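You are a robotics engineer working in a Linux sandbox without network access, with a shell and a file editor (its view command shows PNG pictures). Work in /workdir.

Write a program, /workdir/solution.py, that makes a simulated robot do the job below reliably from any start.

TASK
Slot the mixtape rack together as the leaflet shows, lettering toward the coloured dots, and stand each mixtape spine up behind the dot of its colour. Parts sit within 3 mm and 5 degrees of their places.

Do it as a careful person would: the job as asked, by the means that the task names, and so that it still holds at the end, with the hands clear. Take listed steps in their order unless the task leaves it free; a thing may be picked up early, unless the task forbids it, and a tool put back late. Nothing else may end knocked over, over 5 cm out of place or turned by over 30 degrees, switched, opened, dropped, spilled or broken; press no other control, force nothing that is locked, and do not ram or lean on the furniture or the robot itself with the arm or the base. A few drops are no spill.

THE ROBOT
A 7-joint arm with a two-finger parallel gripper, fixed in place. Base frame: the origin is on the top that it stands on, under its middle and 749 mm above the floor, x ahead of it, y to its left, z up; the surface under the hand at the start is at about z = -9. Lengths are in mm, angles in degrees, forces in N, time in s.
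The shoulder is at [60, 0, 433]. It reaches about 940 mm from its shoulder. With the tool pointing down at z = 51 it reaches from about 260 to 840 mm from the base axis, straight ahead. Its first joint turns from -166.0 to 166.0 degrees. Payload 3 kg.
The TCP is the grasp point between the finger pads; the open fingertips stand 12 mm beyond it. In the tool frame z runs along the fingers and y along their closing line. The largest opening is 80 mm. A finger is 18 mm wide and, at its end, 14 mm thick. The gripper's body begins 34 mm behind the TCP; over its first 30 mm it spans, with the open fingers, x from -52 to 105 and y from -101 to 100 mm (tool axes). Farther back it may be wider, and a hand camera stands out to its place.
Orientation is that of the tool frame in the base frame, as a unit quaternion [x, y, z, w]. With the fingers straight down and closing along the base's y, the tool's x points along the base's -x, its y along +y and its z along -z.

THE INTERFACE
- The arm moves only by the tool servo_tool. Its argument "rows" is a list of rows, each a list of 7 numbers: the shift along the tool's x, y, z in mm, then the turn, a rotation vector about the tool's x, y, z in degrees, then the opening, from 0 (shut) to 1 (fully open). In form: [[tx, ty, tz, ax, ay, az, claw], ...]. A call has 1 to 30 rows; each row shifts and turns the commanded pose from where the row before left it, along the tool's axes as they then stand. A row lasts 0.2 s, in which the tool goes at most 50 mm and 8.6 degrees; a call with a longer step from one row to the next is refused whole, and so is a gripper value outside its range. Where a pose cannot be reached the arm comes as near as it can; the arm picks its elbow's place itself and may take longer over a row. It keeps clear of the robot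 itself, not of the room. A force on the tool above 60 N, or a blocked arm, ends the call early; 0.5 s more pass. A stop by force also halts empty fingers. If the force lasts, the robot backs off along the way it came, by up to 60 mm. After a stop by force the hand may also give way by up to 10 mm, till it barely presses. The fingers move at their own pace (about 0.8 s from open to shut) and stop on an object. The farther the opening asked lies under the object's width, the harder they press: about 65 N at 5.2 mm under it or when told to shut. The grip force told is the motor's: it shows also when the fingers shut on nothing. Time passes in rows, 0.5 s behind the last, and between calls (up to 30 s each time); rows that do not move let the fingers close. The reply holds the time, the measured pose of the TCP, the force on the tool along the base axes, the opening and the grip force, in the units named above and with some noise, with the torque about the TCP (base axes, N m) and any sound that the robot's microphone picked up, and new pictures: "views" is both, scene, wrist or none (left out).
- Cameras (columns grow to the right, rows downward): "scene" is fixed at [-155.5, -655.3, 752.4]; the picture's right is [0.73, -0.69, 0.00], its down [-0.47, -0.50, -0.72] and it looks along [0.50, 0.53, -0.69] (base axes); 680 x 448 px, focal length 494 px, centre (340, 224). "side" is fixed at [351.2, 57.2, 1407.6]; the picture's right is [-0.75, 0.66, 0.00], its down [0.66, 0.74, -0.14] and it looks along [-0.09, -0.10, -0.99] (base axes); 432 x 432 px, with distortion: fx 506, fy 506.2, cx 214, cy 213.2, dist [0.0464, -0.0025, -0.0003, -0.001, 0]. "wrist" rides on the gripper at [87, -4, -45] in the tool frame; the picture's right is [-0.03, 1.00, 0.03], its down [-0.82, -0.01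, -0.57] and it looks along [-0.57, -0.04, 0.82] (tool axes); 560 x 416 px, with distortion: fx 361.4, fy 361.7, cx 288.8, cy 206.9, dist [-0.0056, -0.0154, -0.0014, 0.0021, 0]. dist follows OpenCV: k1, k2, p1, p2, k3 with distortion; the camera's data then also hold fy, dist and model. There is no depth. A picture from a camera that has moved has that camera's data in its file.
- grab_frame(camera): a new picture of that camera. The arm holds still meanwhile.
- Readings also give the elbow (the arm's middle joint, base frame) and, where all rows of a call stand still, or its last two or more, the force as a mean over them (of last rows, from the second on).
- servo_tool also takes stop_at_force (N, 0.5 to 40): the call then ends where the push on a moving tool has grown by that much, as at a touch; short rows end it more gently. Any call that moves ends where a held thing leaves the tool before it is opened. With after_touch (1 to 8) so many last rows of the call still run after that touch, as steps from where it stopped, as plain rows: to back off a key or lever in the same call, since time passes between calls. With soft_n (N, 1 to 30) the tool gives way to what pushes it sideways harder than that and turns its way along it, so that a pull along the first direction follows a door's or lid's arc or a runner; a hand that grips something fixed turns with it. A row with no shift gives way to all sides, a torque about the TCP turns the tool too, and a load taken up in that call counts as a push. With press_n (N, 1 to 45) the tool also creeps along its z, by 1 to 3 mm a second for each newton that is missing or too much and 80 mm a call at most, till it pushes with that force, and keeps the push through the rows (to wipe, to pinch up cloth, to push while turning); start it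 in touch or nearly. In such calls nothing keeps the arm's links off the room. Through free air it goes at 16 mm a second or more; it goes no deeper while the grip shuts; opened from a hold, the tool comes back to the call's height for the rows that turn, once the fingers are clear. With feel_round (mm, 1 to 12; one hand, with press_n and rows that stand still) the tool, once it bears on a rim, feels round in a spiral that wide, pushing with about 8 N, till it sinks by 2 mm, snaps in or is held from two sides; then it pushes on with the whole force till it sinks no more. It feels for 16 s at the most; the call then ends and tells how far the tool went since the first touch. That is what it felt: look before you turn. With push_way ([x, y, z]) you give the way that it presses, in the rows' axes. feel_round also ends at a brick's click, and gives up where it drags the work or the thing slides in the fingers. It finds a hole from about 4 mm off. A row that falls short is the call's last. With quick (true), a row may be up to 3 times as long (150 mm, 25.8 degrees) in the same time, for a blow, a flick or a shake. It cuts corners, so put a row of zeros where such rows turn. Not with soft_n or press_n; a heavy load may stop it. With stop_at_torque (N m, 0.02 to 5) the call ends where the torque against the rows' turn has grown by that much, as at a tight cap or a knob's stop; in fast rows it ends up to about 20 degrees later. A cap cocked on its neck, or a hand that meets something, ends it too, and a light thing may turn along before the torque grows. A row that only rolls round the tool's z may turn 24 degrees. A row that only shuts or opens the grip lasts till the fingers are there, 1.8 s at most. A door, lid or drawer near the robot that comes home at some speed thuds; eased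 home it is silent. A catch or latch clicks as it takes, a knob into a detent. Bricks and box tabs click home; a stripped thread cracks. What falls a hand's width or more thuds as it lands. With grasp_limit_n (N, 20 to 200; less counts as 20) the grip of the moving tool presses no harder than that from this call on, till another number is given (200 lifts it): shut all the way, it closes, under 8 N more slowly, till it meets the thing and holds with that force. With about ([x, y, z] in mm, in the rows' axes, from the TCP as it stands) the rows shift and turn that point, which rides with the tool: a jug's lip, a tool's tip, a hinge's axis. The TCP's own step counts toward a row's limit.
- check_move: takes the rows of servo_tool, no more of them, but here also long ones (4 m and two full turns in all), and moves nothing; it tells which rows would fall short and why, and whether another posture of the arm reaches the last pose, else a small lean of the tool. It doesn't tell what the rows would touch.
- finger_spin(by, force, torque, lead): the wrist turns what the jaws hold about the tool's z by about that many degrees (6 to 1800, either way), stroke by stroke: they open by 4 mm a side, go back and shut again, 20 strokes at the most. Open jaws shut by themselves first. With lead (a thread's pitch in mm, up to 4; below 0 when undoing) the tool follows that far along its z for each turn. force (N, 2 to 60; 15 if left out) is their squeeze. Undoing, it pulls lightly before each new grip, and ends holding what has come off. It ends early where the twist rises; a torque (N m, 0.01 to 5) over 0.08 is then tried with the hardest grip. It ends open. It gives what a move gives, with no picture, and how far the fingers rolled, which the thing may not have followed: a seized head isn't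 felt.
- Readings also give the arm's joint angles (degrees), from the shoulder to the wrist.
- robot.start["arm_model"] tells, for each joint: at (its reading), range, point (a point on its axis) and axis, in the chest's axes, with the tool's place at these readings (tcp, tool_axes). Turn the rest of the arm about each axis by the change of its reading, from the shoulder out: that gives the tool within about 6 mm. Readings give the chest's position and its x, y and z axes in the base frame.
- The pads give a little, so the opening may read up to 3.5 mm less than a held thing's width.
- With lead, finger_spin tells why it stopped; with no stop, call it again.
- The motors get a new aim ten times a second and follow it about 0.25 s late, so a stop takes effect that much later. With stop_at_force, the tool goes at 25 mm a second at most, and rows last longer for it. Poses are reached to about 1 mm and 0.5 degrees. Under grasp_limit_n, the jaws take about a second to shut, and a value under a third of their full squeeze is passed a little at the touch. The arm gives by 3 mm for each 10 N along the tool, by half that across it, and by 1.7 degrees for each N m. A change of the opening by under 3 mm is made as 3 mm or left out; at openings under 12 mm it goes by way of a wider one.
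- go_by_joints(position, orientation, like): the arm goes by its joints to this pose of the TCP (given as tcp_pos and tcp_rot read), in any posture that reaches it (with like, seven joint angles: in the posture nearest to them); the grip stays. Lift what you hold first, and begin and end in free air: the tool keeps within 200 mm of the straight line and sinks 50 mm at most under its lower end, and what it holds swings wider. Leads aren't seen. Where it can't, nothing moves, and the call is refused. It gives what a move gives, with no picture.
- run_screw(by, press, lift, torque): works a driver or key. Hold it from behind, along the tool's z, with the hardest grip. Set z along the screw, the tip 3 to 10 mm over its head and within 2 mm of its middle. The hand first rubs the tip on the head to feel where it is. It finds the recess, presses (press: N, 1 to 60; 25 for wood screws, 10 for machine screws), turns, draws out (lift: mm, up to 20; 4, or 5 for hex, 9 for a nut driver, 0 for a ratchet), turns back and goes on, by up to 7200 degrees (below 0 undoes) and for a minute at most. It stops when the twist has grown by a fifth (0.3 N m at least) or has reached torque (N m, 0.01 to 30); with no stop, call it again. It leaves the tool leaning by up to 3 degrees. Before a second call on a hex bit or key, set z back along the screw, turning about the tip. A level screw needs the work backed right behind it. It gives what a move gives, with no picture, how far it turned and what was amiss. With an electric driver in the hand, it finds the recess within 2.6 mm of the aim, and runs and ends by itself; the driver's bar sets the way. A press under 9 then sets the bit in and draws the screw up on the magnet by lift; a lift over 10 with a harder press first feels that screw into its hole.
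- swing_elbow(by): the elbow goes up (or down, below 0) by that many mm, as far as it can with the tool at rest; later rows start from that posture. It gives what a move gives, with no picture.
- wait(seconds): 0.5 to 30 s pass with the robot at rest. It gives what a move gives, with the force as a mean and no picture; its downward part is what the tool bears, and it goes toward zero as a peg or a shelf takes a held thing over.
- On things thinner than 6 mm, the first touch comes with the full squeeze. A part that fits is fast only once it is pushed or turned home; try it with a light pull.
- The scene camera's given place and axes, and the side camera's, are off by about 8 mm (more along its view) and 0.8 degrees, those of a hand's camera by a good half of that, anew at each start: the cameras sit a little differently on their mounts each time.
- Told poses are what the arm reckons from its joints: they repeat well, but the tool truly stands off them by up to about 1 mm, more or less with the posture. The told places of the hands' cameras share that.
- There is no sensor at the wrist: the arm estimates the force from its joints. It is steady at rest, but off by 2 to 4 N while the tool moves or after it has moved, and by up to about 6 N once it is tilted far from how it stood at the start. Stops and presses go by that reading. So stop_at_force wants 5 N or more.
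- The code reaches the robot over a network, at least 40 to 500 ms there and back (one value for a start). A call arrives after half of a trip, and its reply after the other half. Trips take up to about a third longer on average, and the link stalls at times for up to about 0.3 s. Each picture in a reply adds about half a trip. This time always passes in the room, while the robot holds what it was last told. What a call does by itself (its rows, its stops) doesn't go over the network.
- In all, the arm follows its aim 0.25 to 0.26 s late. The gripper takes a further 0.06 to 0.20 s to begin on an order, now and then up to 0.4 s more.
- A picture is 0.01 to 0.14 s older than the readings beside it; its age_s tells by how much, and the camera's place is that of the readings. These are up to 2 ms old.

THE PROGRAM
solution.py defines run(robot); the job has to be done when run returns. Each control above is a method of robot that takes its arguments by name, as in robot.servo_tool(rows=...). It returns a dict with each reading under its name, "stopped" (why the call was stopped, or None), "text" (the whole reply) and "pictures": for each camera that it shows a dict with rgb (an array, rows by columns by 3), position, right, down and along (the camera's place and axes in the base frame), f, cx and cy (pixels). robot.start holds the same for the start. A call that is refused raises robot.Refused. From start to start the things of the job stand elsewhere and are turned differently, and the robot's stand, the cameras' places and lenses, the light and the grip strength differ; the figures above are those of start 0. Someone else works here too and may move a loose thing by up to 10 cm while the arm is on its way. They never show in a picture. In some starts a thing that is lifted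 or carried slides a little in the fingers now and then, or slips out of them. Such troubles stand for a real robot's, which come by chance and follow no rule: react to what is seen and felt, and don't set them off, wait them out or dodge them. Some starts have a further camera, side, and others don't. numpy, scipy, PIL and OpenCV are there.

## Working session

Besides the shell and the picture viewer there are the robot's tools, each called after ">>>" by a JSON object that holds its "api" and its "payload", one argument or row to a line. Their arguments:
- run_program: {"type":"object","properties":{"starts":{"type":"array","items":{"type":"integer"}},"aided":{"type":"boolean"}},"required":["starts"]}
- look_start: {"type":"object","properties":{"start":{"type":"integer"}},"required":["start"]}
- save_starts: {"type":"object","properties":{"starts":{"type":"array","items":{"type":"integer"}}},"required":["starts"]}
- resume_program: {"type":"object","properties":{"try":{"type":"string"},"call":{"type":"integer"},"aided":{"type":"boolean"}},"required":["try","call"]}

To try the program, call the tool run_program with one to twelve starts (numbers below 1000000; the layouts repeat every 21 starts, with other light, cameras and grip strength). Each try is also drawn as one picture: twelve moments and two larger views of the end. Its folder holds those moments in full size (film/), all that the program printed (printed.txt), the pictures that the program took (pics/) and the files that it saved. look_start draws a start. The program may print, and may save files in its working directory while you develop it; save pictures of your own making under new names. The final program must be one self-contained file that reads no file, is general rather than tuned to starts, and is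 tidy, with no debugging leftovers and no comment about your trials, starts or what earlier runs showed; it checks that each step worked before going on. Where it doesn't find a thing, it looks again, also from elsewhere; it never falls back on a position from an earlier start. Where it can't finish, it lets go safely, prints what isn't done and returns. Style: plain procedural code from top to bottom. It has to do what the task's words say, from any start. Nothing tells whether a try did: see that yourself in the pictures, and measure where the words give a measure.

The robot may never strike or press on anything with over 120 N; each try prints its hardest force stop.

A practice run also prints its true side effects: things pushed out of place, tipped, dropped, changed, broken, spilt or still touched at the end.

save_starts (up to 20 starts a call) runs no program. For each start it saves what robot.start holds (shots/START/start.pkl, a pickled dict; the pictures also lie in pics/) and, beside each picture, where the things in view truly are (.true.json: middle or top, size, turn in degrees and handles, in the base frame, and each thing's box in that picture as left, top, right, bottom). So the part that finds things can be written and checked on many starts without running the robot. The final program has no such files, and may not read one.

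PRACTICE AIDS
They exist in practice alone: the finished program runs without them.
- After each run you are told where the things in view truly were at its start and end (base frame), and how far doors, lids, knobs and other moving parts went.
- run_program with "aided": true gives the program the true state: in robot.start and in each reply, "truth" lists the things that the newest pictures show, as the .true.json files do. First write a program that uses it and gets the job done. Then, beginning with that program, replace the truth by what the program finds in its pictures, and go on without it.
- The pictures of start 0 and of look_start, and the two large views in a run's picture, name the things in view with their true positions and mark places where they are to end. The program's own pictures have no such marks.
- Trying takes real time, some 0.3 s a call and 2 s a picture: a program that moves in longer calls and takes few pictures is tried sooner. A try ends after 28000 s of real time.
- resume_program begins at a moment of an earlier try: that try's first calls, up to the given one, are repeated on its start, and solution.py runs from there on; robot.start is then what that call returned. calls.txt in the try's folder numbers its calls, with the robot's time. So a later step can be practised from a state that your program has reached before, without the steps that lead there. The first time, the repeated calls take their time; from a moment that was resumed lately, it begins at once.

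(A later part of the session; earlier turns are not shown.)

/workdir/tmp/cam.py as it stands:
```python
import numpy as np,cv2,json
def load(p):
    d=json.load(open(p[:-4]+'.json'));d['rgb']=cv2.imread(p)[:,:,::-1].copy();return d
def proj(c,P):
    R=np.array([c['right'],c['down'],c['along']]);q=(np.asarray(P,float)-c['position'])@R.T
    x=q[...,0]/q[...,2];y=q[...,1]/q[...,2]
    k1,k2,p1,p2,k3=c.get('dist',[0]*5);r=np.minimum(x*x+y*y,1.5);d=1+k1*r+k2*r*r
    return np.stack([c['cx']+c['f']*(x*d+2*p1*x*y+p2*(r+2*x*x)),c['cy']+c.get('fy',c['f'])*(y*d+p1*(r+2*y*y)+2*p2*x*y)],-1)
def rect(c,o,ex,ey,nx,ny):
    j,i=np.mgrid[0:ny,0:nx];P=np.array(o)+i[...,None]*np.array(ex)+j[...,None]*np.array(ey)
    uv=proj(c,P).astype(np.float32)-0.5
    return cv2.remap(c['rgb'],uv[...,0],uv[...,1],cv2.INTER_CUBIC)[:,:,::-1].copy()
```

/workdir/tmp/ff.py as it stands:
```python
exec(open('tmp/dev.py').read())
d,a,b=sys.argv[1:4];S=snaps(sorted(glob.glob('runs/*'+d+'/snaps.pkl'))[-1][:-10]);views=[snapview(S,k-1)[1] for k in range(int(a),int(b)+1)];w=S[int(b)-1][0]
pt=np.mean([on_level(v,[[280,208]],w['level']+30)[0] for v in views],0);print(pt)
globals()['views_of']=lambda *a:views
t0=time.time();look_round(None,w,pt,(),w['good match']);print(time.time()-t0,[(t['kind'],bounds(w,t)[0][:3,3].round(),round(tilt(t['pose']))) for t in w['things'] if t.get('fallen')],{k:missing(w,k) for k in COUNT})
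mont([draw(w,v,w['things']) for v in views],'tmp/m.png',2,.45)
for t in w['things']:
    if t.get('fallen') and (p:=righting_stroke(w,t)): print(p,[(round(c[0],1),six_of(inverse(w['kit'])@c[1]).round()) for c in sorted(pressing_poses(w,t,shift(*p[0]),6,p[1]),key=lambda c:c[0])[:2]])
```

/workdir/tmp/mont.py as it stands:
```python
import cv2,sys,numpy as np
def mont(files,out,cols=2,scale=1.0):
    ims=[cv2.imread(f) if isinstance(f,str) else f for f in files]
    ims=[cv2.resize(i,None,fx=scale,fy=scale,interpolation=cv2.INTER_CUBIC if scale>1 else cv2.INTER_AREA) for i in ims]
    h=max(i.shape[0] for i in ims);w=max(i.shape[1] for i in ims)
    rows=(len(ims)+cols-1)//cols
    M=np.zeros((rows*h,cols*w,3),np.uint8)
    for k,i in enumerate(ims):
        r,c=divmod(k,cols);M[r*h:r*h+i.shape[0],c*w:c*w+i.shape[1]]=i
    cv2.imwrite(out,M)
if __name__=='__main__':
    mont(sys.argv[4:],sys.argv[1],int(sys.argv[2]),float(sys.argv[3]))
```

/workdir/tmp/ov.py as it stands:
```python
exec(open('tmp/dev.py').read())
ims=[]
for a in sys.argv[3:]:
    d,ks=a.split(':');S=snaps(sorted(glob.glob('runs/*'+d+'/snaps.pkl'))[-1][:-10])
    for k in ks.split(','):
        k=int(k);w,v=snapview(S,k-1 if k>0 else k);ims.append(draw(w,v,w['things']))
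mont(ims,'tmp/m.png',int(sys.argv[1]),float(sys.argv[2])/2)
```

```bash
cd /workdir && cat src/h_grasp.py; grep -n "def surroundings" -A22 src/f_move.py src/e_arm.py
```

```text
# ---------------------------------------------------------------- choosing a grip

GRIP_DEPTH = {"divider": 7, "sign": 8, "rail": 5, "tape": 5}
WAY_IN = [shift(z=height) for height in range(20, 130, 20)]

# The tray, about the base's place on it: its holders and rim as low boxes, and spots between them that are flat.
TRAY = [(-62, 62, 222, 395, 0, 16), (40, 120, -405, -215, 0, 10), (-120, -40, -405, -235, 0, 10),
        (-165, 165, 405, 412, 0, 3), (-165, 165, -412, -405, 0, 3), (158, 165, -412, 412, 0, 3), (-165, -158, -412, 412, 0, 3)]
TRAY += [(x - 13, x + 13, y - 23, y + 23, 0, 15) for x in (-132, 132) for y in (-113, 113)]
FLAT_SPOTS = [(x, y) for x in (-110, 110) for y in (250, 300, 345)] + [(-100, 0), (100, 0), (0, -290), (0, -345)]


def raised(pose, height):
    return shift(z=height) @ pose


def is_board(part):
    return part["kind"] in ("sign", "rail")


def tilt(pose):
    return np.degrees(np.arccos(np.clip(pose[2, 2], -1, 1)))


def seats(world, job):
    """The poses in the rack that are right for a job's part."""
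    base, kind = world["base"]["pose"], job["kind"]
    seat = base @ shift(*np.r_[job["at"], SEAT_Z[kind]] * world["scale"]) @ turn(z=-90 * (kind in ("sign", "rail")))
    return [seat] if kind == "sign" else [seat, seat @ turn(z=180)]


def tray_boxes(world):
    return [scaled_box(world, world["kit"], limits) for limits in TRAY] + world["bad spots"]


def surroundings(world, thing):
    """Boxes that the hand must keep clear of when it is at a part. The table shows where a part lies deeper than the tray."""
    pose, half = bounds(world, thing)
    floor = min(world["floor"], pose[2, 3] - abs(pose[2, :3]) @ half)
    return obstacles(dict(world, floor=floor), thing) + STAND + [scaled_box(world, world["kit"], (-165, 165, -412, 412, -30, 0))]


def finger_room(world, thing, tool, width):
    """How much wider than a part the fingers open round it: at most so far that they stand half way to its neighbours."""
    boxes = surroundings(world, thing)
    return next((room for room in (15, 11, 8, 5.5, 4.5) if box_gap([tool], fingers(width + 2 * room)[:1], boxes)[0] > -1), 3.5)


def standing_places(world, thing):
    """Poses on the tray's flat spots, with their prices.

    A part that is far from upright may be stood on end first, if a slanting grip on its top edge can follow there.
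    """
    length, thickness, height = size_of(world, thing["kind"])
    ends = (0, -1, 1) if tilt(thing["pose"]) > 40 and not is_board(thing) else (0,)
    places, boxes = [], obstacles(dict(world, floor=-400), thing) + tray_boxes(world) + STAND
    for (x, y), angle, end in itertools.product(FLAT_SPOTS, range(0, 360, 30), ends):
        stance = shift(z=length / 2) @ turn(y=-90 * end) @ shift(z=-height / 2) if end else np.eye(4)
        pose = world["kit"] @ shift(x * world["scale"], y * world["scale"]) @ turn(z=angle) @ stance
        gap = box_gap([np.eye(4)], [bounds(world, dict(thing, pose=pose))], boxes)[0]
        price = 30 / gap + np.linalg.norm((pose - thing["pose"])[:2, 3]) / 300 if gap > 6 else np.inf
        if end and gap > 6:
            tool = pose @ shift(end * (length / 2 - 20), 0, height - 5) @ turn(y=180 + 45 * end)
            price += 6 + 40 * (abs(thing["pose"][2, 0]) > 0.9) + rough_price(world, surroundings(world, thing), tool, thickness)
        if price < np.inf:
            places.append((price, pose))
    return places


def way_out(world, thing):
    """Shifts that take a part out of its holder, and from under the robot's stand where that overhangs it."""
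    pose, half = bounds(world, thing)
    for aside in (0, -15, 15, -30, 30, -45, 45):
        sideways = unit(np.cross([0, 0, 1], pose[:3, 0])) * aside
        way = [shift(z=18)] + [shift(*sideways + [0, 0, height]) for height in range(20, 150, 20)]
        if box_gap(way[1:], [(pose, half)], STAND).min() > 8:
            return way
    return [shift(z=height) for height in range(20, 150, 20)]


def upright_grips(world, thing, leans):
    """Grips on the faces of a standing part. With a lean, the fingers tip the part about its lower edge as they shut.

    A grip has the tool's pose in the part's frame ("hold"), the part's pose once it is gripped ("from"), the width
    between the fingers then ("span"), and the width that they need to get round it ("round").
    """
    kind = thing["kind"]
    length, thickness, height = size_of(world, kind)
    step, usual = (15, 45) if length > 200 else (7, 16)
    most, grips = int((length / 2 - 18) // step) * step, []
    for offset, flip, pitch, lean in itertools.product(range(-most, most + 1, step), (0, 180), range(-50, 51, 10), leans):
        depth = GRIP_DEPTH[kind] - (tip_depth(pitch) - tip_depth(0)) * (kind == "rail")
        grips.append({"price": (offset / usual) ** 2 + abs(pitch) / 7 + (pitch / 35) ** 4 + lean ** 2 / 4,
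                      "hold": shift(offset, 0, height - depth) @ turn(z=flip) @ turn(y=180 + pitch),
                      "from": thing["pose"] @ turn(x=lean), "span": thickness,
                      "round": thickness + 2 * height * np.radians(abs(lean))})
    return grips


def tip_depth(pitch):
    """How far the lowest corner of a pitched finger lies under the TCP."""
    return 12 * np.cos(np.radians(pitch)) + 9 * abs(np.sin(np.radians(pitch)))


def grip_sides(world, thing):
    """The ways to take a part: by its faces from either long edge, or by its long edges from either face.

    Each has a frame on the side that the fingers come from, the width between them, and the depths, the places
    along the part and the leans that they may have.
    """
    length, thickness, height = size_of(world, thing["kind"])
    steps, leans = np.array([0, -0.5, 0.5, -1, 1]), (0, -12, 12, -25, 25, -38, 38, -50, 50)
    sides = [(shift(z=height), thickness, (17, 10), steps * (length / 2 - 15 - 15 * (thing["kind"] == "divider")), leans),
             (turn(x=180), thickness, (17, 10), steps * 26, leans)]
    edges = {"tape": [(height, steps * 42)], "divider": [(height, steps * 25), (height * 45 / 61, (-47, 47))]}
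    for side, (span, offsets) in itertools.product((-1, 1), edges.get(thing["kind"], [])):
        depths = (thickness + 6, thickness - 1.5, 7) if span == height else (7,)
        sides.append((shift(0, -side * thickness / 2, height - span / 2) @ turn(x=90 * side), span, depths, offsets, leans[:3]))
    return sides


def all_grips(world, thing):
    """Grips on a part that lies anyhow. With a lean, the part swings into line with the fingers as they shut and lift."""
    grips = []
    for side, span, depths, offsets, leans in grip_sides(world, thing):
        for offset, flip, pitch, depth, lean in itertools.product(offsets, (0, 180), range(-75, 76, 15), depths, leans):
            middle, angle = side @ shift(offset, 0, -depth / 2), np.radians(abs(lean))
            hold = middle @ shift(z=-depth / 2) @ turn(z=flip) @ turn(y=180 + pitch) @ shift(9 * np.sign(pitch), 0, -12)
            start = thing["pose"] @ middle @ turn(x=lean) @ inverse(middle)
            slant = 180 - tilt(start @ hold)
            if slant < 80 and depth - span / 2 * angle > 5 + abs(lean) / 7:
                price = (offset / 35) ** 2 + (slant / 35) ** 2 + abs(lean) * (0.2 + abs(pitch) / 200) + 2 * depths.index(depth) ** 2
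                grips.append({"price": price, "hold": hold, "from": start, "span": span,
                              "round": span / np.cos(angle) + depth * np.tan(angle)})
    return grips


def ladder(world, kind, hold, pose, way):
    """What it costs to hold a part at a pose and along a way from there, and the postures for that."""
    part = bounds(world, {"kind": kind, "pose": inverse(hold)})
    return posture_chain(world, np.array([np.eye(4)] + way) @ pose @ hold, HAND + [part])


def crampedness(world, boxes, tool, way, width):
    """A price for how near the hand comes to the boxes on its way; infinite where it would touch them."""
    tools = np.array([np.eye(4)] + way[:4]) @ tool
    gap = box_gap(tools[:1], fingers(width), boxes + tray_boxes(world))[0] * 3 + 7
    for some in (tools[:1], tools[1:]):
        if gap > 1:
            gap = min(gap, box_gap(some, HAND, boxes).min(), box_gap(some, fingers(width), boxes).min() * 3 + 10)
    return 6 * max(1 - gap / 12, 0) ** 2 if gap > 1 else np.inf


def rough_price(world, boxes, tool, width):
    """About what it would cost to grip at a pose of the tool, or at the same with the fingers swapped."""
    prices = [(crampedness(world, boxes, one, WAY_IN, width), one) for one in (tool, tool @ turn(z=180))]
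    return min((price + posture_chain(world, [one], HAND)[0] for price, one in prices if price < np.inf), default=np.inf)


def best_move(world, thing, grips, goals, refused=()):
    """The cheapest grip that takes a part to one of the goals, each a (price, pose), or None.

    The grip comes back with its whole "price", the number of its "goal" and the "way" out of the part's place.
    """
    kind, way, best, patience = thing["kind"], way_out(world, thing), {"price": np.inf}, 150
    own, boxes = [bounds(world, dict(thing, pose=np.eye(4)))], surroundings(world, thing)
    for grip in sorted(grips, key=lambda grip: grip["price"]):
        hold, price = grip["hold"], grip["price"] + min(price for price, _ in goals)
        if price > best["price"] or patience < 0:
            break
        if any(np.allclose(hold, other) for other in refused) or box_gap([hold], HAND, own)[0] < 2:
            continue
        price += crampedness(world, boxes, grip["from"] @ hold, way, grip["round"])
        cost, leaving = ladder(world, kind, hold, grip["from"], way) if price < best["price"] else (np.inf, [])
        price += cost - min(price for price, _ in goals)
        for number in np.argsort([price for price, _ in goals]):
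            total = price + goals[number][0]
            if total < best["price"]:
                total += crampedness(world, boxes, goals[number][1] @ hold, WAY_IN, grip["span"])
            if total < best["price"]:
                patience -= best["price"] < 25
                cost, arriving = ladder(world, kind, hold, goals[number][1], WAY_IN)
                total += cost + (np.linalg.norm(leaving[-1] - arriving[-1]) / 200 if len(arriving) > 3 else np.inf)
            if total < best["price"]:
                best = dict(grip, price=total, goal=number, way=way)
    return best if "goal" in best else None


def righting_stroke(world, thing):
    """The spot on a leaning mixtape's highest edge and the shift of that spot which tips it upright, or None."""
    pose, half = bounds(world, thing)
    if thing["kind"] != "tape" or abs(pose[2, 0]) > 0.2 or not 0.24 < abs(pose[2, 1]) < 0.8:
        return None
    to_edge = pose[:3, 1:3] @ (half[1:] * np.sign(pose[2, 1:3]))
    back = unit(pose[:3, 1] * pose[2, 1] * [1, 1, 0])
    return pose[:3, 3] + to_edge + 3 * back, back * (1.6 * half[1] - 2 * to_edge @ back)


def freeing_stroke(world, thing, tried):
    """The spot on a flat part and the shift that best draws it to where a grip across it has room, or None."""
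    pose, half = bounds(world, thing)
    if abs(pose[2, 1]) < 0.85 or is_board(thing) or pose[2, 3] > world["level"] + 32:
        return None
    boxes, choices = surroundings(world, thing), []
    tool = shift(*pose[:3, 3] + [0, 0, 14 - half[1]]) @ turn(z=heading(pose)) @ turn(y=180)
    for angle, distance in itertools.product(range(0, 360, 15), (30, 55, 80, 105, 130)):
        stroke = (world["kit"] @ turn(z=angle))[:3, 0] * distance
        way = [shift(*part) for part in np.linspace(0, stroke, 8)]
        gaps, steps = (box_gap(way, [(raised(pose, 2), half)], some)
                       for some in (obstacles(dict(world, floor=-400), thing), tray_boxes(world)))
        if gaps.min() > min(gaps[0], 8) - 1:
            price = distance / 60 + 8 * (steps.min() < min(steps[0], 0) - 1) + rough_price(world, boxes, way[-1] @ tool, 80)
            choices.append((price + 6 * sum(unit(other) @ unit(stroke) > 0.9 for other in tried), stroke))
    price, stroke = min(choices, key=lambda choice: choice[0], default=(np.inf, None))
    return (pose[:3, 3] + [0, 0, half[1] / abs(pose[2, 1])], stroke) if price < 18 else None


def move_to_seat(world, thing, job):
    goals = [(0, seat) for seat in seats(world, job)]
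    for leans in ((0,), (-3, 3, -6, 6)) if tilt(thing["pose"]) < 20 else ():
        move = best_move(world, thing, upright_grips(world, thing, leans), goals, job["failed grips"])
        if move:
            return move
    return None
```

```bash
cd /workdir && python3 tmp/ov.py 2 1.1 start112:226,228,229,230
```

```text
(no output)
```

View /workdir/tmp/m.png

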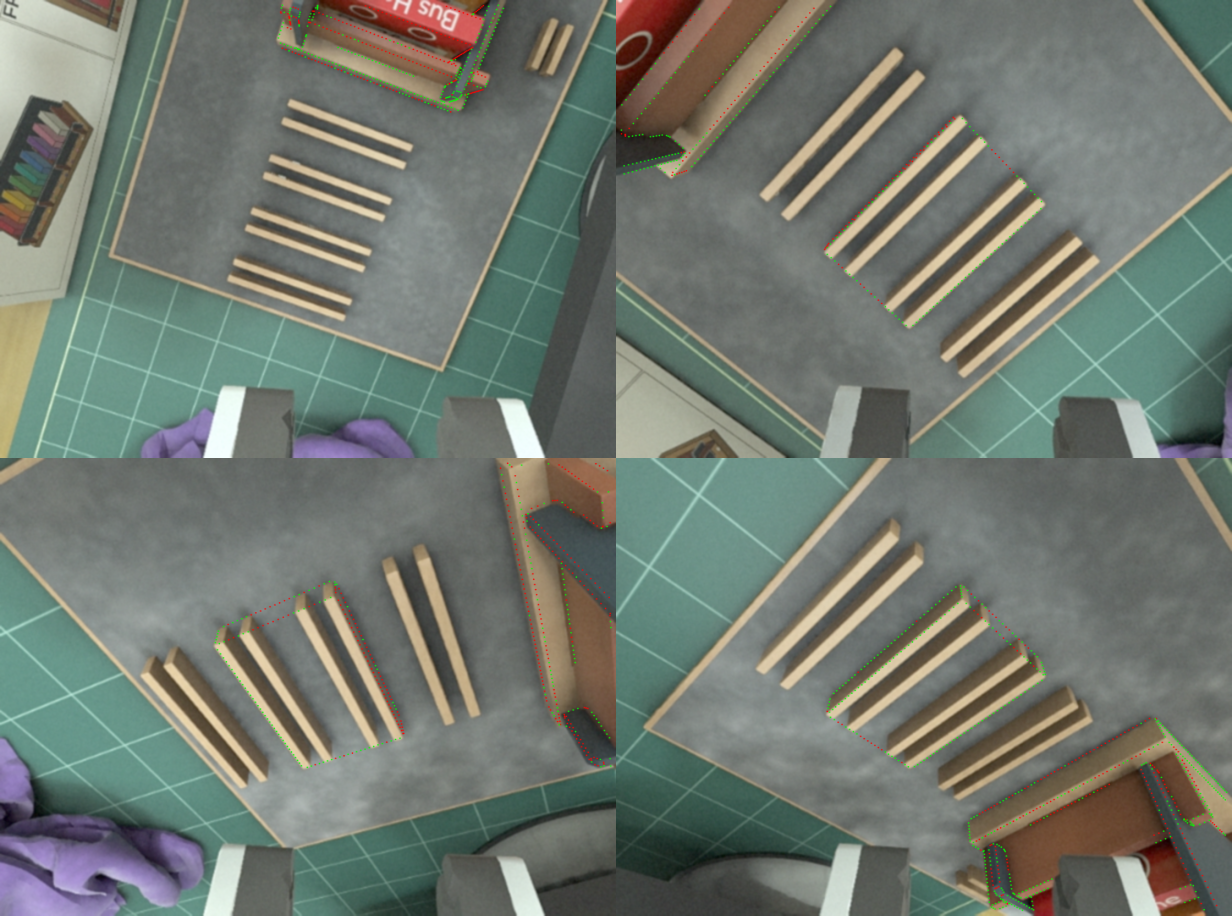

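```bash
cd /workdir && sed -n 355,392p runs/034_start112/log.txt | cut -c1-150; sed -n 440,450p runs/034_start112/log.txt | cut -c1-150; cat tmp/th.py tmp/why.py; sed -n 287,402p runs/034_start105/log.txt | cut -c1-150 | grep -v "cand .* 0\.[0-6][0-9]* [0-9]* \["
```

```text
DROP tape [71.4 -374.5 116.4 -4.8 1.6 0.6]
  !! 712.5 {'heard': 'thud'} [299.3, -597.8, 185.0]
TROUBLE the mixtape for dot 1 the fingers don't hold it [299.3 -597.8 185.0 11.5 171.1 -7.9]
 snap 71 t 718.3
 snap 72 t 721.3
 snap 73 t 728.0
 snap 74 t 730.8
  refit base  [0.7 0.4 0.7 -0.1 0.1 0.0] 0.9 217
  refit tape  [0.8 1.3 0.0 0.0 -0.1 0.0] 0.97 91
  refit tape  [-0.6 -1.0 0.0 -0.1 -0.2 0.1] 0.98 103
  refit tape  [0.5 1.1 -0.5 0.1 0.0 0.1] 0.95 122
  refit tape  [-0.8 -1.0 0.5 -0.1 0.1 -0.0] 0.93 112
  refit tape  [-0.6 -3.5 0.3 -0.1 -0.0 0.4] 0.68 121
  refit tape  [-0.9 -2.3 1.2 9.0 0.1 -0.0] 0.9 132
  refit tape  [-1.0 -1.0 -0.0 -0.1 0.2 0.0] 0.8 117
  refit tape  [-1.1 -1.1 0.0 -0.2 0.2 0.0] 0.81 117
  refit tape  [-1.0 -1.0 -0.0 -0.1 0.2 0.0] 0.8 117
  refit tape  [-0.4 -1.1 -0.6 -0.1 -0.1 0.1] 0.95 117
  refit tape  [1.0 0.7 0.1 -0.1 -0.1 0.0] 0.98 99
cand fallen tape 0.82 125 [271.2 -575.8 41.4] 151.788
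cand fallen tape 0.71 39 [208.1 -857.4 30.4] 95.62
cand fallen tape 0.63 47 [229.0 -848.2 28.5] 87.58
cand fallen tape 0.65 39 [210.6 -856.2 30.2] 99.29
cand fallen tape 0.57 45 [212.7 -858.0 23.6] 92.375
cand fallen tape 0.68 113 [225.7 -722.9 3.1] 88.769
cand fallen tape 0.91 125 [271.0 -576.8 41.6] 28.701
cand fallen tape 0.54 45 [236.6 -837.9 38.2] 99.123
cand fallen tape 0.58 54 [255.2 -832.6 28.4] 95.801
cand fallen tape 0.64 37 [203.9 -859.0 32.7] 82.386
UNKNOWN purple mixtape [310.0, -558.0, 41.0] 171.0 11 [7.0, 75.0]
 snap 75 t 744.4
 snap 76 t 747.4
 snap 77 t 754.3
 snap 78 t 757.3
  refit tape  [0.4 2.1 -0.8 1.7 0.1 -0.1] 0.94 136
stand up 30.396 to [104.5 284.9 0.0 0.0 -0.0 -90.0]
take tape [36.7 -0.0 61.5 -180.0 0.0 0.0] -25.0 26 8 10.0
 snap 79 t 762.9
  refit tape held [-0.1 -0.0 0.3 0.0 -0.3 0.0] 0.94 14
  true [-0.1 1.5 -1.6] 1 1.522
  end [0.1 -0.3 -1.3 0.1 0.3 -0.3] STOP [0.4, 0.6, 1.5]
  pressed 20 [0.5 -0.3 -0.1 -0.3 -0.1 -0.1] STOP [0.4, 1.0, 0.9]
 snap 94 t 963.8
  refit base  [-0.1 0.0 -0.3 0.1 -0.0 -0.1] 0.75 136
  refit base  [-0.1 0.0 -0.3 0.1 -0.0 -0.1] 0.75 136
  refit tape  [-1.1 -0.5 -0.0 0.0 -0.0 0.2] 1.0 18
  misfit [-1.1 -0.7 -0.0 -1.1 -0.3 -0.0]
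TROUBLE the mixtape for dot 3 no grip
take tape [-14.0 0.0 61.5 -180.0 0.0 0.0] 0.0 1 8 3.1
exec(open('tmp/dev.py').read())
for a in sys.argv[2:]:
    d,k=(a+':0').split(':')[:2];S=snaps(sorted(glob.glob('runs/*'+d+'/snaps.pkl'))[-1][:-10]);w=S[int(k)-1][0]
    for t in parts_of(w,sys.argv[1]):
        if not t.get('job'): print(d,six_of(inverse(w['kit'])@t['pose']).round(),t['pose'][:3,3].round(),t.get('fallen'),round(t['match'],2),round(t['shown']),'good',round(w['good match'],2))
import sys;B=sys.argv[1:];sys.argv=['x','tape']
exec(open('tmp/plan2.py').read())
def last_world(a):
    d,*k=a.split(':');S=snaps(sorted(glob.glob('runs/*'+d+'/snaps.pkl'))[-1][:-10]);w=S[int(k[0])-1 if k else -1][0]
    w.update(opening=44);w.setdefault('bad spots',[]);return w
if __name__=='__main__':
  for a in B:
    w=last_world(a);F=[t for t in w['things'] if t.get('fallen') and not t.get('job')]
    for part in F:
        kind=part['kind'];job=[j for j in mkjobs() if j['kind']==kind and not any(t.get('job') and t['job']['at']==j['at'] for t in parts_of(w,kind))][0]
        if os.environ.get('FAR'):
            for t,y in zip([t for t in parts_of(w,'divider') if t.get('job')],SLOTS[::-1]): t['job']=dict(job,at=(0,y));t['pose']=seats(w,t['job'])[0]
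            job=dict(job,at=(0,SLOTS[0]))
        print(a,kind,six_of(inverse(w['kit'])@bounds(w,part)[0])[:3].round(),round(tilt(part['pose'])),recover(w,part,job),flush=True)
DROP tape [66.4 -364.9 114.6 -5.2 1.6 0.4]
  !! 737.9 {'heard': 'thud'} [300.0, -469.6, 175.9]
TROUBLE the mixtape for dot 1 the fingers don't hold it [300.0 -469.6 175.9 14.5 171.5 -8.8]
 snap 62 t 743.8
 snap 63 t 747.0
 snap 64 t 753.5
 snap 65 t 755.9
  refit base  [-0.5 0.1 -0.5 0.0 -0.0 0.1] 0.93 257
  refit tape  [-2.0 4.5 -0.5 -0.1 0.0 -0.5] 0.91 109
  refit tape  [-1.7 4.0 -0.5 0.2 0.0 -0.5] 0.9 108
  refit tape  [0.5 -5.8 -0.3 -0.2 -0.1 -0.5] 0.96 118
  refit tape  [0.3 0.5 -0.3 -0.4 -0.3 -0.2] 0.69 119
  refit tape  [-2.7 0.9 1.1 -13.9 0.3 -0.4] 0.75 128
  refit tape  [0.3 0.5 -0.3 -0.4 -0.3 -0.2] 0.69 119
  refit tape  [-2.9 5.7 -0.6 -0.1 0.1 -0.5] 0.99 119
  refit tape  [2.2 -5.7 1.1 0.1 0.2 -0.1] 0.7 126
  refit tape  [-0.6 1.9 1.3 4.8 2.5 -1.1] 0.73 117
  refit tape  [2.2 -5.7 1.1 0.1 0.2 -0.1] 0.7 126
  refit tape  [-0.3 -6.0 -0.9 -0.0 -0.1 -0.7] 0.98 120
  refit tape  [1.8 -3.1 -0.2 0.0 -0.1 -0.5] 0.89 113
UNKNOWN red mixtape [294.0, -445.0, 41.0] 169.0 18 [7.0, 75.0]
UNKNOWN purple mixtape [315.0, -431.0, 34.0] 169.0 11 [0.0, 68.0]
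 snap 66 t 769.0
 snap 67 t 773.1
 snap 68 t 776.4
  refit base  [0.4 -0.2 0.4 0.1 -0.0 -0.1] 0.97 1766
  refit tape  [0.3 -0.1 0.4 -0.0 0.0 -0.0] 1.0 29
  refit tape  [0.3 -0.1 0.4 -0.0 0.0 -0.0] 1.0 29
  refit tape  [0.1 0.2 -0.0 -0.0 0.1 -0.4] 0.96 54
  refit tape  [-0.2 0.6 0.1 0.0 0.0 0.2] 0.99 41
  refit tape  [-3.2 2.3 0.1 0.0 -0.1 -1.1] 0.79 29
  refit tape  [-3.2 2.3 0.1 0.0 -0.1 -1.1] 0.79 29
  refit tape  [-0.4 -2.7 0.0 -0.0 0.0 1.1] 0.92 15
  refit tape  [-0.4 -2.7 0.0 -0.0 0.0 1.1] 0.92 15
  refit tape  [3.5 3.2 0.1 -0.0 0.0 8.1] 0.98 10
  refit tape  [3.5 3.2 0.1 -0.0 0.0 8.1] 0.98 10
  refit tape  [0.1 2.6 -0.1 0.0 -0.0 0.6] 0.9 20
  refit tape  [0.1 2.6 -0.1 0.0 -0.0 0.6] 0.9 20
  refit tape  [-0.3 -1.6 0.4 0.0 0.1 0.2] 0.95 29
  refit tape  [-0.3 -1.6 0.4 0.0 0.1 0.2] 0.95 29
cand fallen tape 0.8 27 [348.0 120.5 46.0] 167.936
cand fallen tape 0.7 59 [374.0 -103.8 57.7] 176.734
 snap 69 t 788.7
 snap 70 t 792.2
 snap 71 t 796.1
  refit base  [0.6 -0.2 0.3 -0.0 0.0 0.1] 0.97 557
  refit tape  [0.0 0.0 0.0 -0.0 0.0 -0.0] 0.0 0
  refit tape  [0.0 0.0 0.0 -0.0 0.0 -0.0] 0.0 0
  refit tape  [0.0 0.0 0.0 -0.0 -0.0 0.0] 0.0 0
  refit tape  [0.0 0.0 0.0 -0.0 -0.0 0.0] 0.0 0
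  refit tape  [0.0 0.0 0.0 0.0 -0.0 0.0] 0.0 0
  refit tape  [0.0 0.0 0.0 0.0 -0.0 0.0] 0.0 0
  refit tape  [0.0 0.0 0.0 -0.0 0.0 -0.0] 0.0 0
  refit tape  [0.0 0.0 0.0 -0.0 0.0 -0.0] 0.0 0
  refit tape  [0.0 0.0 0.0 0.0 -0.0 0.0] 0.0 0
  refit tape  [0.0 0.0 0.0 0.0 -0.0 0.0] 0.0 0
  refit tape  [0.0 0.0 0.0 0.0 -0.0 0.0] 0.0 0
  refit tape  [0.0 0.0 0.0 0.0 -0.0 0.0] 0.0 0
  refit tape  [0.0 0.0 0.0 0.0 0.0 -0.0] 0.0 0
  refit tape  [0.0 0.0 0.0 0.0 0.0 -0.0] 0.0 0
  refit tape  [0.0 0.0 0.0 0.0 -0.0 -0.0] 0.0 0
  refit tape  [0.0 0.0 0.0 0.0 -0.0 -0.0] 0.0 0
cand fallen tape 0.89 84 [361.4 181.4 6.8] 90.135
cand fallen tape 0.83 86 [352.9 135.1 2.4] 103.493
cand fallen tape 0.72 81 [436.9 353.9 -16.3] 82.993
cand fallen tape 0.88 94 [369.7 225.7 7.6] 89.409
cand fallen tape 0.76 38 [235.3 317.4 139.9] 55.684
 snap 72 t 806.9
 snap 73 t 809.9
 snap 74 t 813.0
 snap 75 t 820.2
  refit tape  [0.3 1.3 0.1 0.4 -0.0 -0.0] 0.84 156
  dragged [19.2 103.2 -0.0] [19.6 102.0 -25.5] None [-2.5, -5.0, 8.5]
 snap 76 t 851.0
```

```bash
cd /workdir && cat tmp/dev.py; cat src/c_fit.py | sed -n 60,233p
```

```text
import sys,glob,json,pickle,os,time;sys.path.insert(0,'/workdir/tmp')
from cam import load
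from mont import mont
for _f in sorted(glob.glob('/workdir/src/[a-y]_*.py')): exec(compile(open(_f).read(),_f,'exec'))
np.set_printoptions(suppress=True,precision=2,linewidth=170)
def draw(world,view,things,scale=2,others=()):
    im=cv2.resize(np.clip(255*(view['image']/255)**0.7,0,255).astype(np.uint8)[:,:,::-1],None,fx=scale,fy=scale,interpolation=cv2.INTER_CUBIC)
    for t in things:
        h=edge_hits(world,view,t,things+list(others),2)
        if not h: continue
        uv=(project(view,moved(placed(world,t,view),SHAPES[t['kind']]['points'][h['expected']]))+.5)*scale-.5
        for p,g in zip(uv,h['confirmed']): cv2.circle(im,(int(p[0]*4),int(p[1]*4)),3,(0,255,0) if g else (0,0,255),-1,cv2.LINE_AA,2)
    return im
KIND={'rack divider':'divider','front rail':'rail','rack sign':'sign','tape rack base':'base'}
def truth_things(T):
    out=[]
    for t in T:
        k=KIND.get(t['name'],'tape' if t['name'].endswith('mixtape') else None)
        if k: out.append(dict(guess(k,shift(*t['centre'][:2],t['foot_top_z'][0])@turn(z=t['yaw']+(90 if k=='base' else 0)),[1,1,1,.2 if k=='base' else 2,.2,1]),name=t['name']))
    return out
def shot(s):
    st=pickle.load(open(f'/workdir/shots/{s}/start.pkl','rb'));T=json.load(open(f'/workdir/shots/{s}/pics/000_scene.true.json'))['things']
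    things=truth_things(T);sg=[t for t in things if t['kind']=='sign'][0];scale=[t for t in T if t['name']=='rack sign'][0]['size'][0]/370
    if not any(t['kind']=='base' for t in things): things.append(dict(guess('base',sg['pose']@turn(z=-90)@shift(x=-131.5*scale),[1]*6),name='base'))
    return st,things,scale
SHOTS=sorted(int(x) for x in os.listdir('/workdir/shots'))
def log(*a):
    if os.environ.get('V'): print(*a)
def replay(d):
    D=pickle.load(open(d+'/survey.pkl','rb'));views=D['views']
    for v in views: v['image']=v['image'].astype(np.float32);v['slack']=np.eye(4)
    world=dict(told_mount=D['told_mount'],mount=D['told_mount'],scale=.97,things=[])
    queue=views if D.get('ordered') else [views[0],views[-2],views[-1]]+views[1:-2]
    queue=list(queue)
    def nxt(*a):
        if not queue: return None
        v=queue.pop(0);v['camera']=v['tool']@world['mount'];return v
    def fb(r,w):
        v=nxt();return base_in(w,v,D['kit'][:3,3]),v
    globals().update(look=nxt,find_base=fb)
    return world,survey(None,world),D
def snaps(d):
    out=[];f=open(d+'/snaps.pkl','rb');pics=sorted(glob.glob(d+'/pics/*wrist.png'),key=lambda p:int(os.path.basename(p).split('_')[0]))[1:]
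    for p in pics:
        try: w,width=pickle.load(f)
        except EOFError: break
        [t.update(form=SHAPES[t['kind']]) for t in w['things']];out.append((w,p,width))
    return out
def snapview(S,k):
    w,p,width=S[k];return w,wrist_view(w,load(p),width)
    flat = cv2.undistortPoints(flat, np.eye(3), np.array(view["dist"], float)).reshape(-1, 2)
    return unit(np.c_[flat, np.ones(len(flat))] @ view["camera"][:3, :3].T)


def on_level(view, spots, z):
    """Where the rays through these pixels meet the level z."""
    eye, ways = view["camera"][:3, 3], rays(view, spots)
    return eye + ways * ((z - eye[2]) / np.minimum(ways[:, 2:], -1e-3))


# ---------------------------------------------------------------- fitting shapes to the edges in pictures

# How far a pose may be off, along and about its own axes.
ARM_SLACK = np.array([0.5, 0.5, 0.5, 0.08, 0.08, 0.08])
MOUNT_SPREAD = np.array([4, 4, 6, 0.7, 0.7, 0.7])


def placed(world, thing, view):
    """What takes a thing's shape to its place and size at the time of a picture."""
    pose = view["tool"] @ view["slack"] @ thing["pose"] if thing.get("held") else thing["pose"]
    return pose @ np.diag([world["scale"]] * 3 + [1])


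def blocked(part, pose, eye, points):
    """Which points a prism hides from the eye."""
    back = inverse(pose @ part["frame"])
    eye, points = moved(back, [eye]), moved(back, points)
    ways = points - 0.5 * unit(points - eye) - eye + 1e-7
    low, high = np.r_[part["from"].min(0), -part["half"]], np.r_[part["from"].max(0), part["half"]]
    enter = np.maximum(np.minimum((low - eye) / ways, (high - eye) / ways).max(1), 0)
    leave = np.minimum(np.maximum((low - eye) / ways, (high - eye) / ways).min(1), 1)
    hidden = leave > enter + 2e-5
    if hidden.any():
        start = (eye + ways * (enter[:, None] + 1e-5))[hidden, None, :2]
        way = (ways * (leave - enter)[:, None])[hidden, None, :2]
        a, b = part["from"] - start, part["to"] - start
        side_a, side_b = (way[..., 0] * c[..., 1] - way[..., 1] * c[..., 0] for c in (a, b))
        crossing = (side_a > 0) != (side_b > 0)
        where = (a[..., 0] * b[..., 1] - a[..., 1] * b[..., 0]) / np.where(crossing, side_b - side_a, 1)
        crossing &= where > 0
        hidden[hidden] = (crossing.sum(1) % 2 == 1) | (crossing & (where < 1)).any(1)
    return hidden


def visible(world, view, points, things):
    """Which points lie in the picture, hidden neither by these things nor by the robot."""
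    screens = [(part, placed(world, thing, view)) for thing in things for part in thing["form"]["prisms"]]
    screens += [(prism(pose, half[2] + 3, rectangle(-half[0] - 3, half[0] + 3, -half[1] - 3, half[1] + 3)), np.eye(4))
                for pose, half in STAND]
    if "tool" in view:
        finger = np.array([(0.3, 14), (16, 14), (17, -4), (31, -24), (31, -40), (0.3, -40)]) + [view["width"] / 2, 0]
        screens += [(prism(ACROSS, 12, finger * [side, 1]), view["tool"] @ view["slack"]) for side in (-1, 1)]
    seen = in_picture(view, project(view, points), 4)
    for part, pose in screens:
        if seen.any():
            seen[seen] = ~blocked(part, pose, view["camera"][:3, 3], points[seen])
    return seen


def edge_hits(world, view, thing, things, reach):
    """For the points on a thing's edges that should be seen, the edge in the picture within `reach` pixels."""
    form, pose = thing["form"], placed(world, thing, view)
    index = np.flatnonzero(visible(world, view, moved(pose, form["points"]), things))
    spots = project(view, moved(pose, form["points"][index]))
    steps = project(view, moved(pose, form["points"][index] + form["tangents"][index])) - spots
    long_enough = np.linalg.norm(steps, axis=1) > 0.35
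    index, spots, steps = index[long_enough], spots[long_enough], steps[long_enough]
    if len(index) < 6:
        return None
    tangents = unit(steps)
    normals = tangents[:, ::-1] * [1, -1]

    # The search stops half way to the next edge of the same thing.
    near = cKDTree(spots).query(spots, min(24, len(index)))[1]
    gaps = spots[near] - spots[:, None]
    beside = np.einsum("nkc,nc->nk", gaps, normals)
    rival = ((form["edge"][index][near] != form["edge"][index][:, None])
             & (abs(np.einsum("nkc,nc->nk", tangents[near], tangents)) > 0.9)
             & (abs(np.einsum("nkc,nc->nk", gaps, tangents)) < 1.8 * np.linalg.norm(steps, axis=1)[:, None]))
    upper = np.where(rival & (beside >= 0), beside, 99).min(1)
    lower = np.where(rival & (beside < 0), beside, -99).max(1)

    offsets = np.arange(-reach - 1, reach + 1.1, 0.5)
    line = spots[:, None] + offsets[:, None] * normals[:, None]
    profile = sum(colours_at(view, line + step * tangents[:, None]) for step in (-1.5, 0, 1.5)) / 3
    slope = np.linalg.norm(profile[:, 2:] - profile[:, :-2], axis=2)
    before, here, after, offsets = slope[:, :-2], slope[:, 1:-1], slope[:, 2:], offsets[2:-2]
    floor = 0.8 + 1.1 * view["grain"]
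    peak = (here >= before) & (here > after) & (here > floor)
    own = (offsets <= upper[:, None] / 2 + 0.3) & (offsets >= lower[:, None] / 2 - 0.3)
    merit = (peak & own) * np.sqrt(here) * np.exp(-(offsets / reach) ** 2)
    rows, best = np.arange(len(index)), merit.argmax(1)
    found = merit[rows, best] > 0
    a, b, c = before[rows, best], here[rows, best], after[rows, best]
    miss = offsets[best] + 0.25 * (c - a) / np.maximum(2 * b - a - c, 1e-6)
    crowding = np.clip((np.minimum(upper, -lower) - 1.5) / 3, 0.15, 1)
    weights = form["weights"][index] * crowding * b * b / (b * b + 9 * floor * floor)
    return {"view": view, "thing": thing, "index": index[found], "normals": normals[found], "weights": weights[found],
            "spots": (spots + miss[:, None] * normals)[found], "expected": index,
            "confirmed": (peak & (abs(offsets) <= 1.1)).any(1)}


def misses_and_slopes(world, hit):
    """How far the shape lies off the edges found, and how that changes with mount, scale, arm slack and pose."""
    view, thing = hit["view"], hit["thing"]
    held = thing.get("held", False)
    own = thing["form"]["points"][hit["index"]] * world["scale"]
    to_tool = thing["pose"] if held else inverse(view["tool"] @ view["slack"]) @ thing["pose"]
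    in_tool = moved(to_tool, own)
    in_camera = moved(inverse(world["mount"]), in_tool)
    misses = ((pixels(view, in_camera) - hit["spots"]) * hit["normals"]).sum(1)
    pull = hit["normals"] * view["focal"] / in_camera[:, 2:]
    by_camera = np.c_[pull, -(pull * in_camera[:, :2]).sum(1) / in_camera[:, 2]]
    by_tool = by_camera @ world["mount"][:3, :3].T
    by_own = by_tool @ to_tool[:3, :3]
    mount, slack, pose = (np.c_[g, np.radians(np.cross(p, g))]
                          for p, g in ((in_camera, -by_camera), (in_tool, -by_tool), (own - thing["pivot"][:3, 3], by_own)))
    slopes = np.c_[mount, (own * by_own).sum(1) / world["scale"], slack * (not held), pose]
    return misses, slopes, np.hypot(0.35, 0.1 * np.linalg.norm(pull, axis=1))


def adjust(world, views, things, hits, reach, calibrate):
    """Moves the things, within their "spread" about their "prior", till their edges lie on those found."""
    first_thing = 7 + 6 * len(views)
    slack = ARM_SLACK if len(views) > 1 else ARM_SLACK * 1e-3
    spread = np.concatenate([np.r_[MOUNT_SPREAD, 0.05] * (1 if calibrate else 1e-5)]
                            + [slack] * len(views) + [thing["spread"] for thing in things])
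    for _ in range(3):
        strain = np.concatenate([np.r_[six_of(inverse(world["told_mount"]) @ world["mount"]), 0] * calibrate]
                                + [six_of(view["slack"]) for view in views]
                                + [six_of(inverse(thing["prior"]) @ thing["pose"] @ thing["pivot"]) for thing in things])
        matrix, vector = np.diag(spread ** -2.0), strain / spread ** 2
        for v, t, hit in hits:
            misses, slopes, noise = misses_and_slopes(world, hit)
            weights = hit["weights"] / noise ** 2 / (1 + (misses / np.maximum(1.5 * noise, reach / 3)) ** 2)
            columns = np.r_[0:7, 7 + 6 * v:13 + 6 * v, first_thing + 6 * t:first_thing + 6 * t + 6]
            matrix[np.ix_(columns, columns)] += slopes.T @ (slopes * weights[:, None])
            vector[columns] += slopes.T @ (misses * weights)
        step = -np.linalg.solve(matrix, vector)
        if calibrate:
            world["mount"] = world["mount"] @ pose_of(step[:6])
            world["scale"] += step[6]
        for view, six in zip(views, step[7:first_thing].reshape(-1, 6)):
            view["slack"] = view["slack"] @ pose_of(six)
            view["camera"] = view["tool"] @ view["slack"] @ world["mount"]
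        for thing, six in zip(things, step[first_thing:].reshape(-1, 6)):
            thing["pose"] = thing["pose"] @ thing["pivot"] @ pose_of(six) @ inverse(thing["pivot"])


def all_hits(world, views, things, others, reach):
    hits = [(v, t, edge_hits(world, view, thing, things + others, reach))
            for v, view in enumerate(views) for t, thing in enumerate(things)]
    return [entry for entry in hits if entry[2]]


def fit(world, views, things, others=(), reaches=(10, 6, 4, 2.5, 2), calibrate=False):
    """Fits things to pictures. Each gets a "match": the share of its edges that the pictures confirm."""
    for reach in reaches:
        hits = all_hits(world, views, things, list(others), reach)
        adjust(world, views, things, hits, reach, calibrate)
    for t, thing in enumerate(things):
        weights = [(thing["form"]["weights"][hit["expected"]], hit["confirmed"]) for _, k, hit in hits if k == t]
        thing["shown"] = sum(w.sum() for w, _ in weights)
        thing["match"] = sum(w[good].sum() for w, good in weights) / max(thing["shown"], 5)
    return hits


def guess(kind, pose, spread, held=False):
    """A thing to be fitted. A held one has its pose in the tool's frame, and turns about the point that is gripped."""
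    pivot = shift(*inverse(pose)[:3, 3] * held)
    return {"kind": kind, "form": SHAPES[kind], "pose": pose, "held": held, "pivot": pivot, "prior": pose @ pivot,
            "spread": np.array(spread, float)}
```

```bash
cd /workdir && python3 tmp/ff.py start105 62 65 | tail -3
```

```text
[ 301.09 -469.82   30.67]
8.533146142959595 [] {'divider': 0, 'sign': 0, 'rail': 0, 'tape': 1}
```

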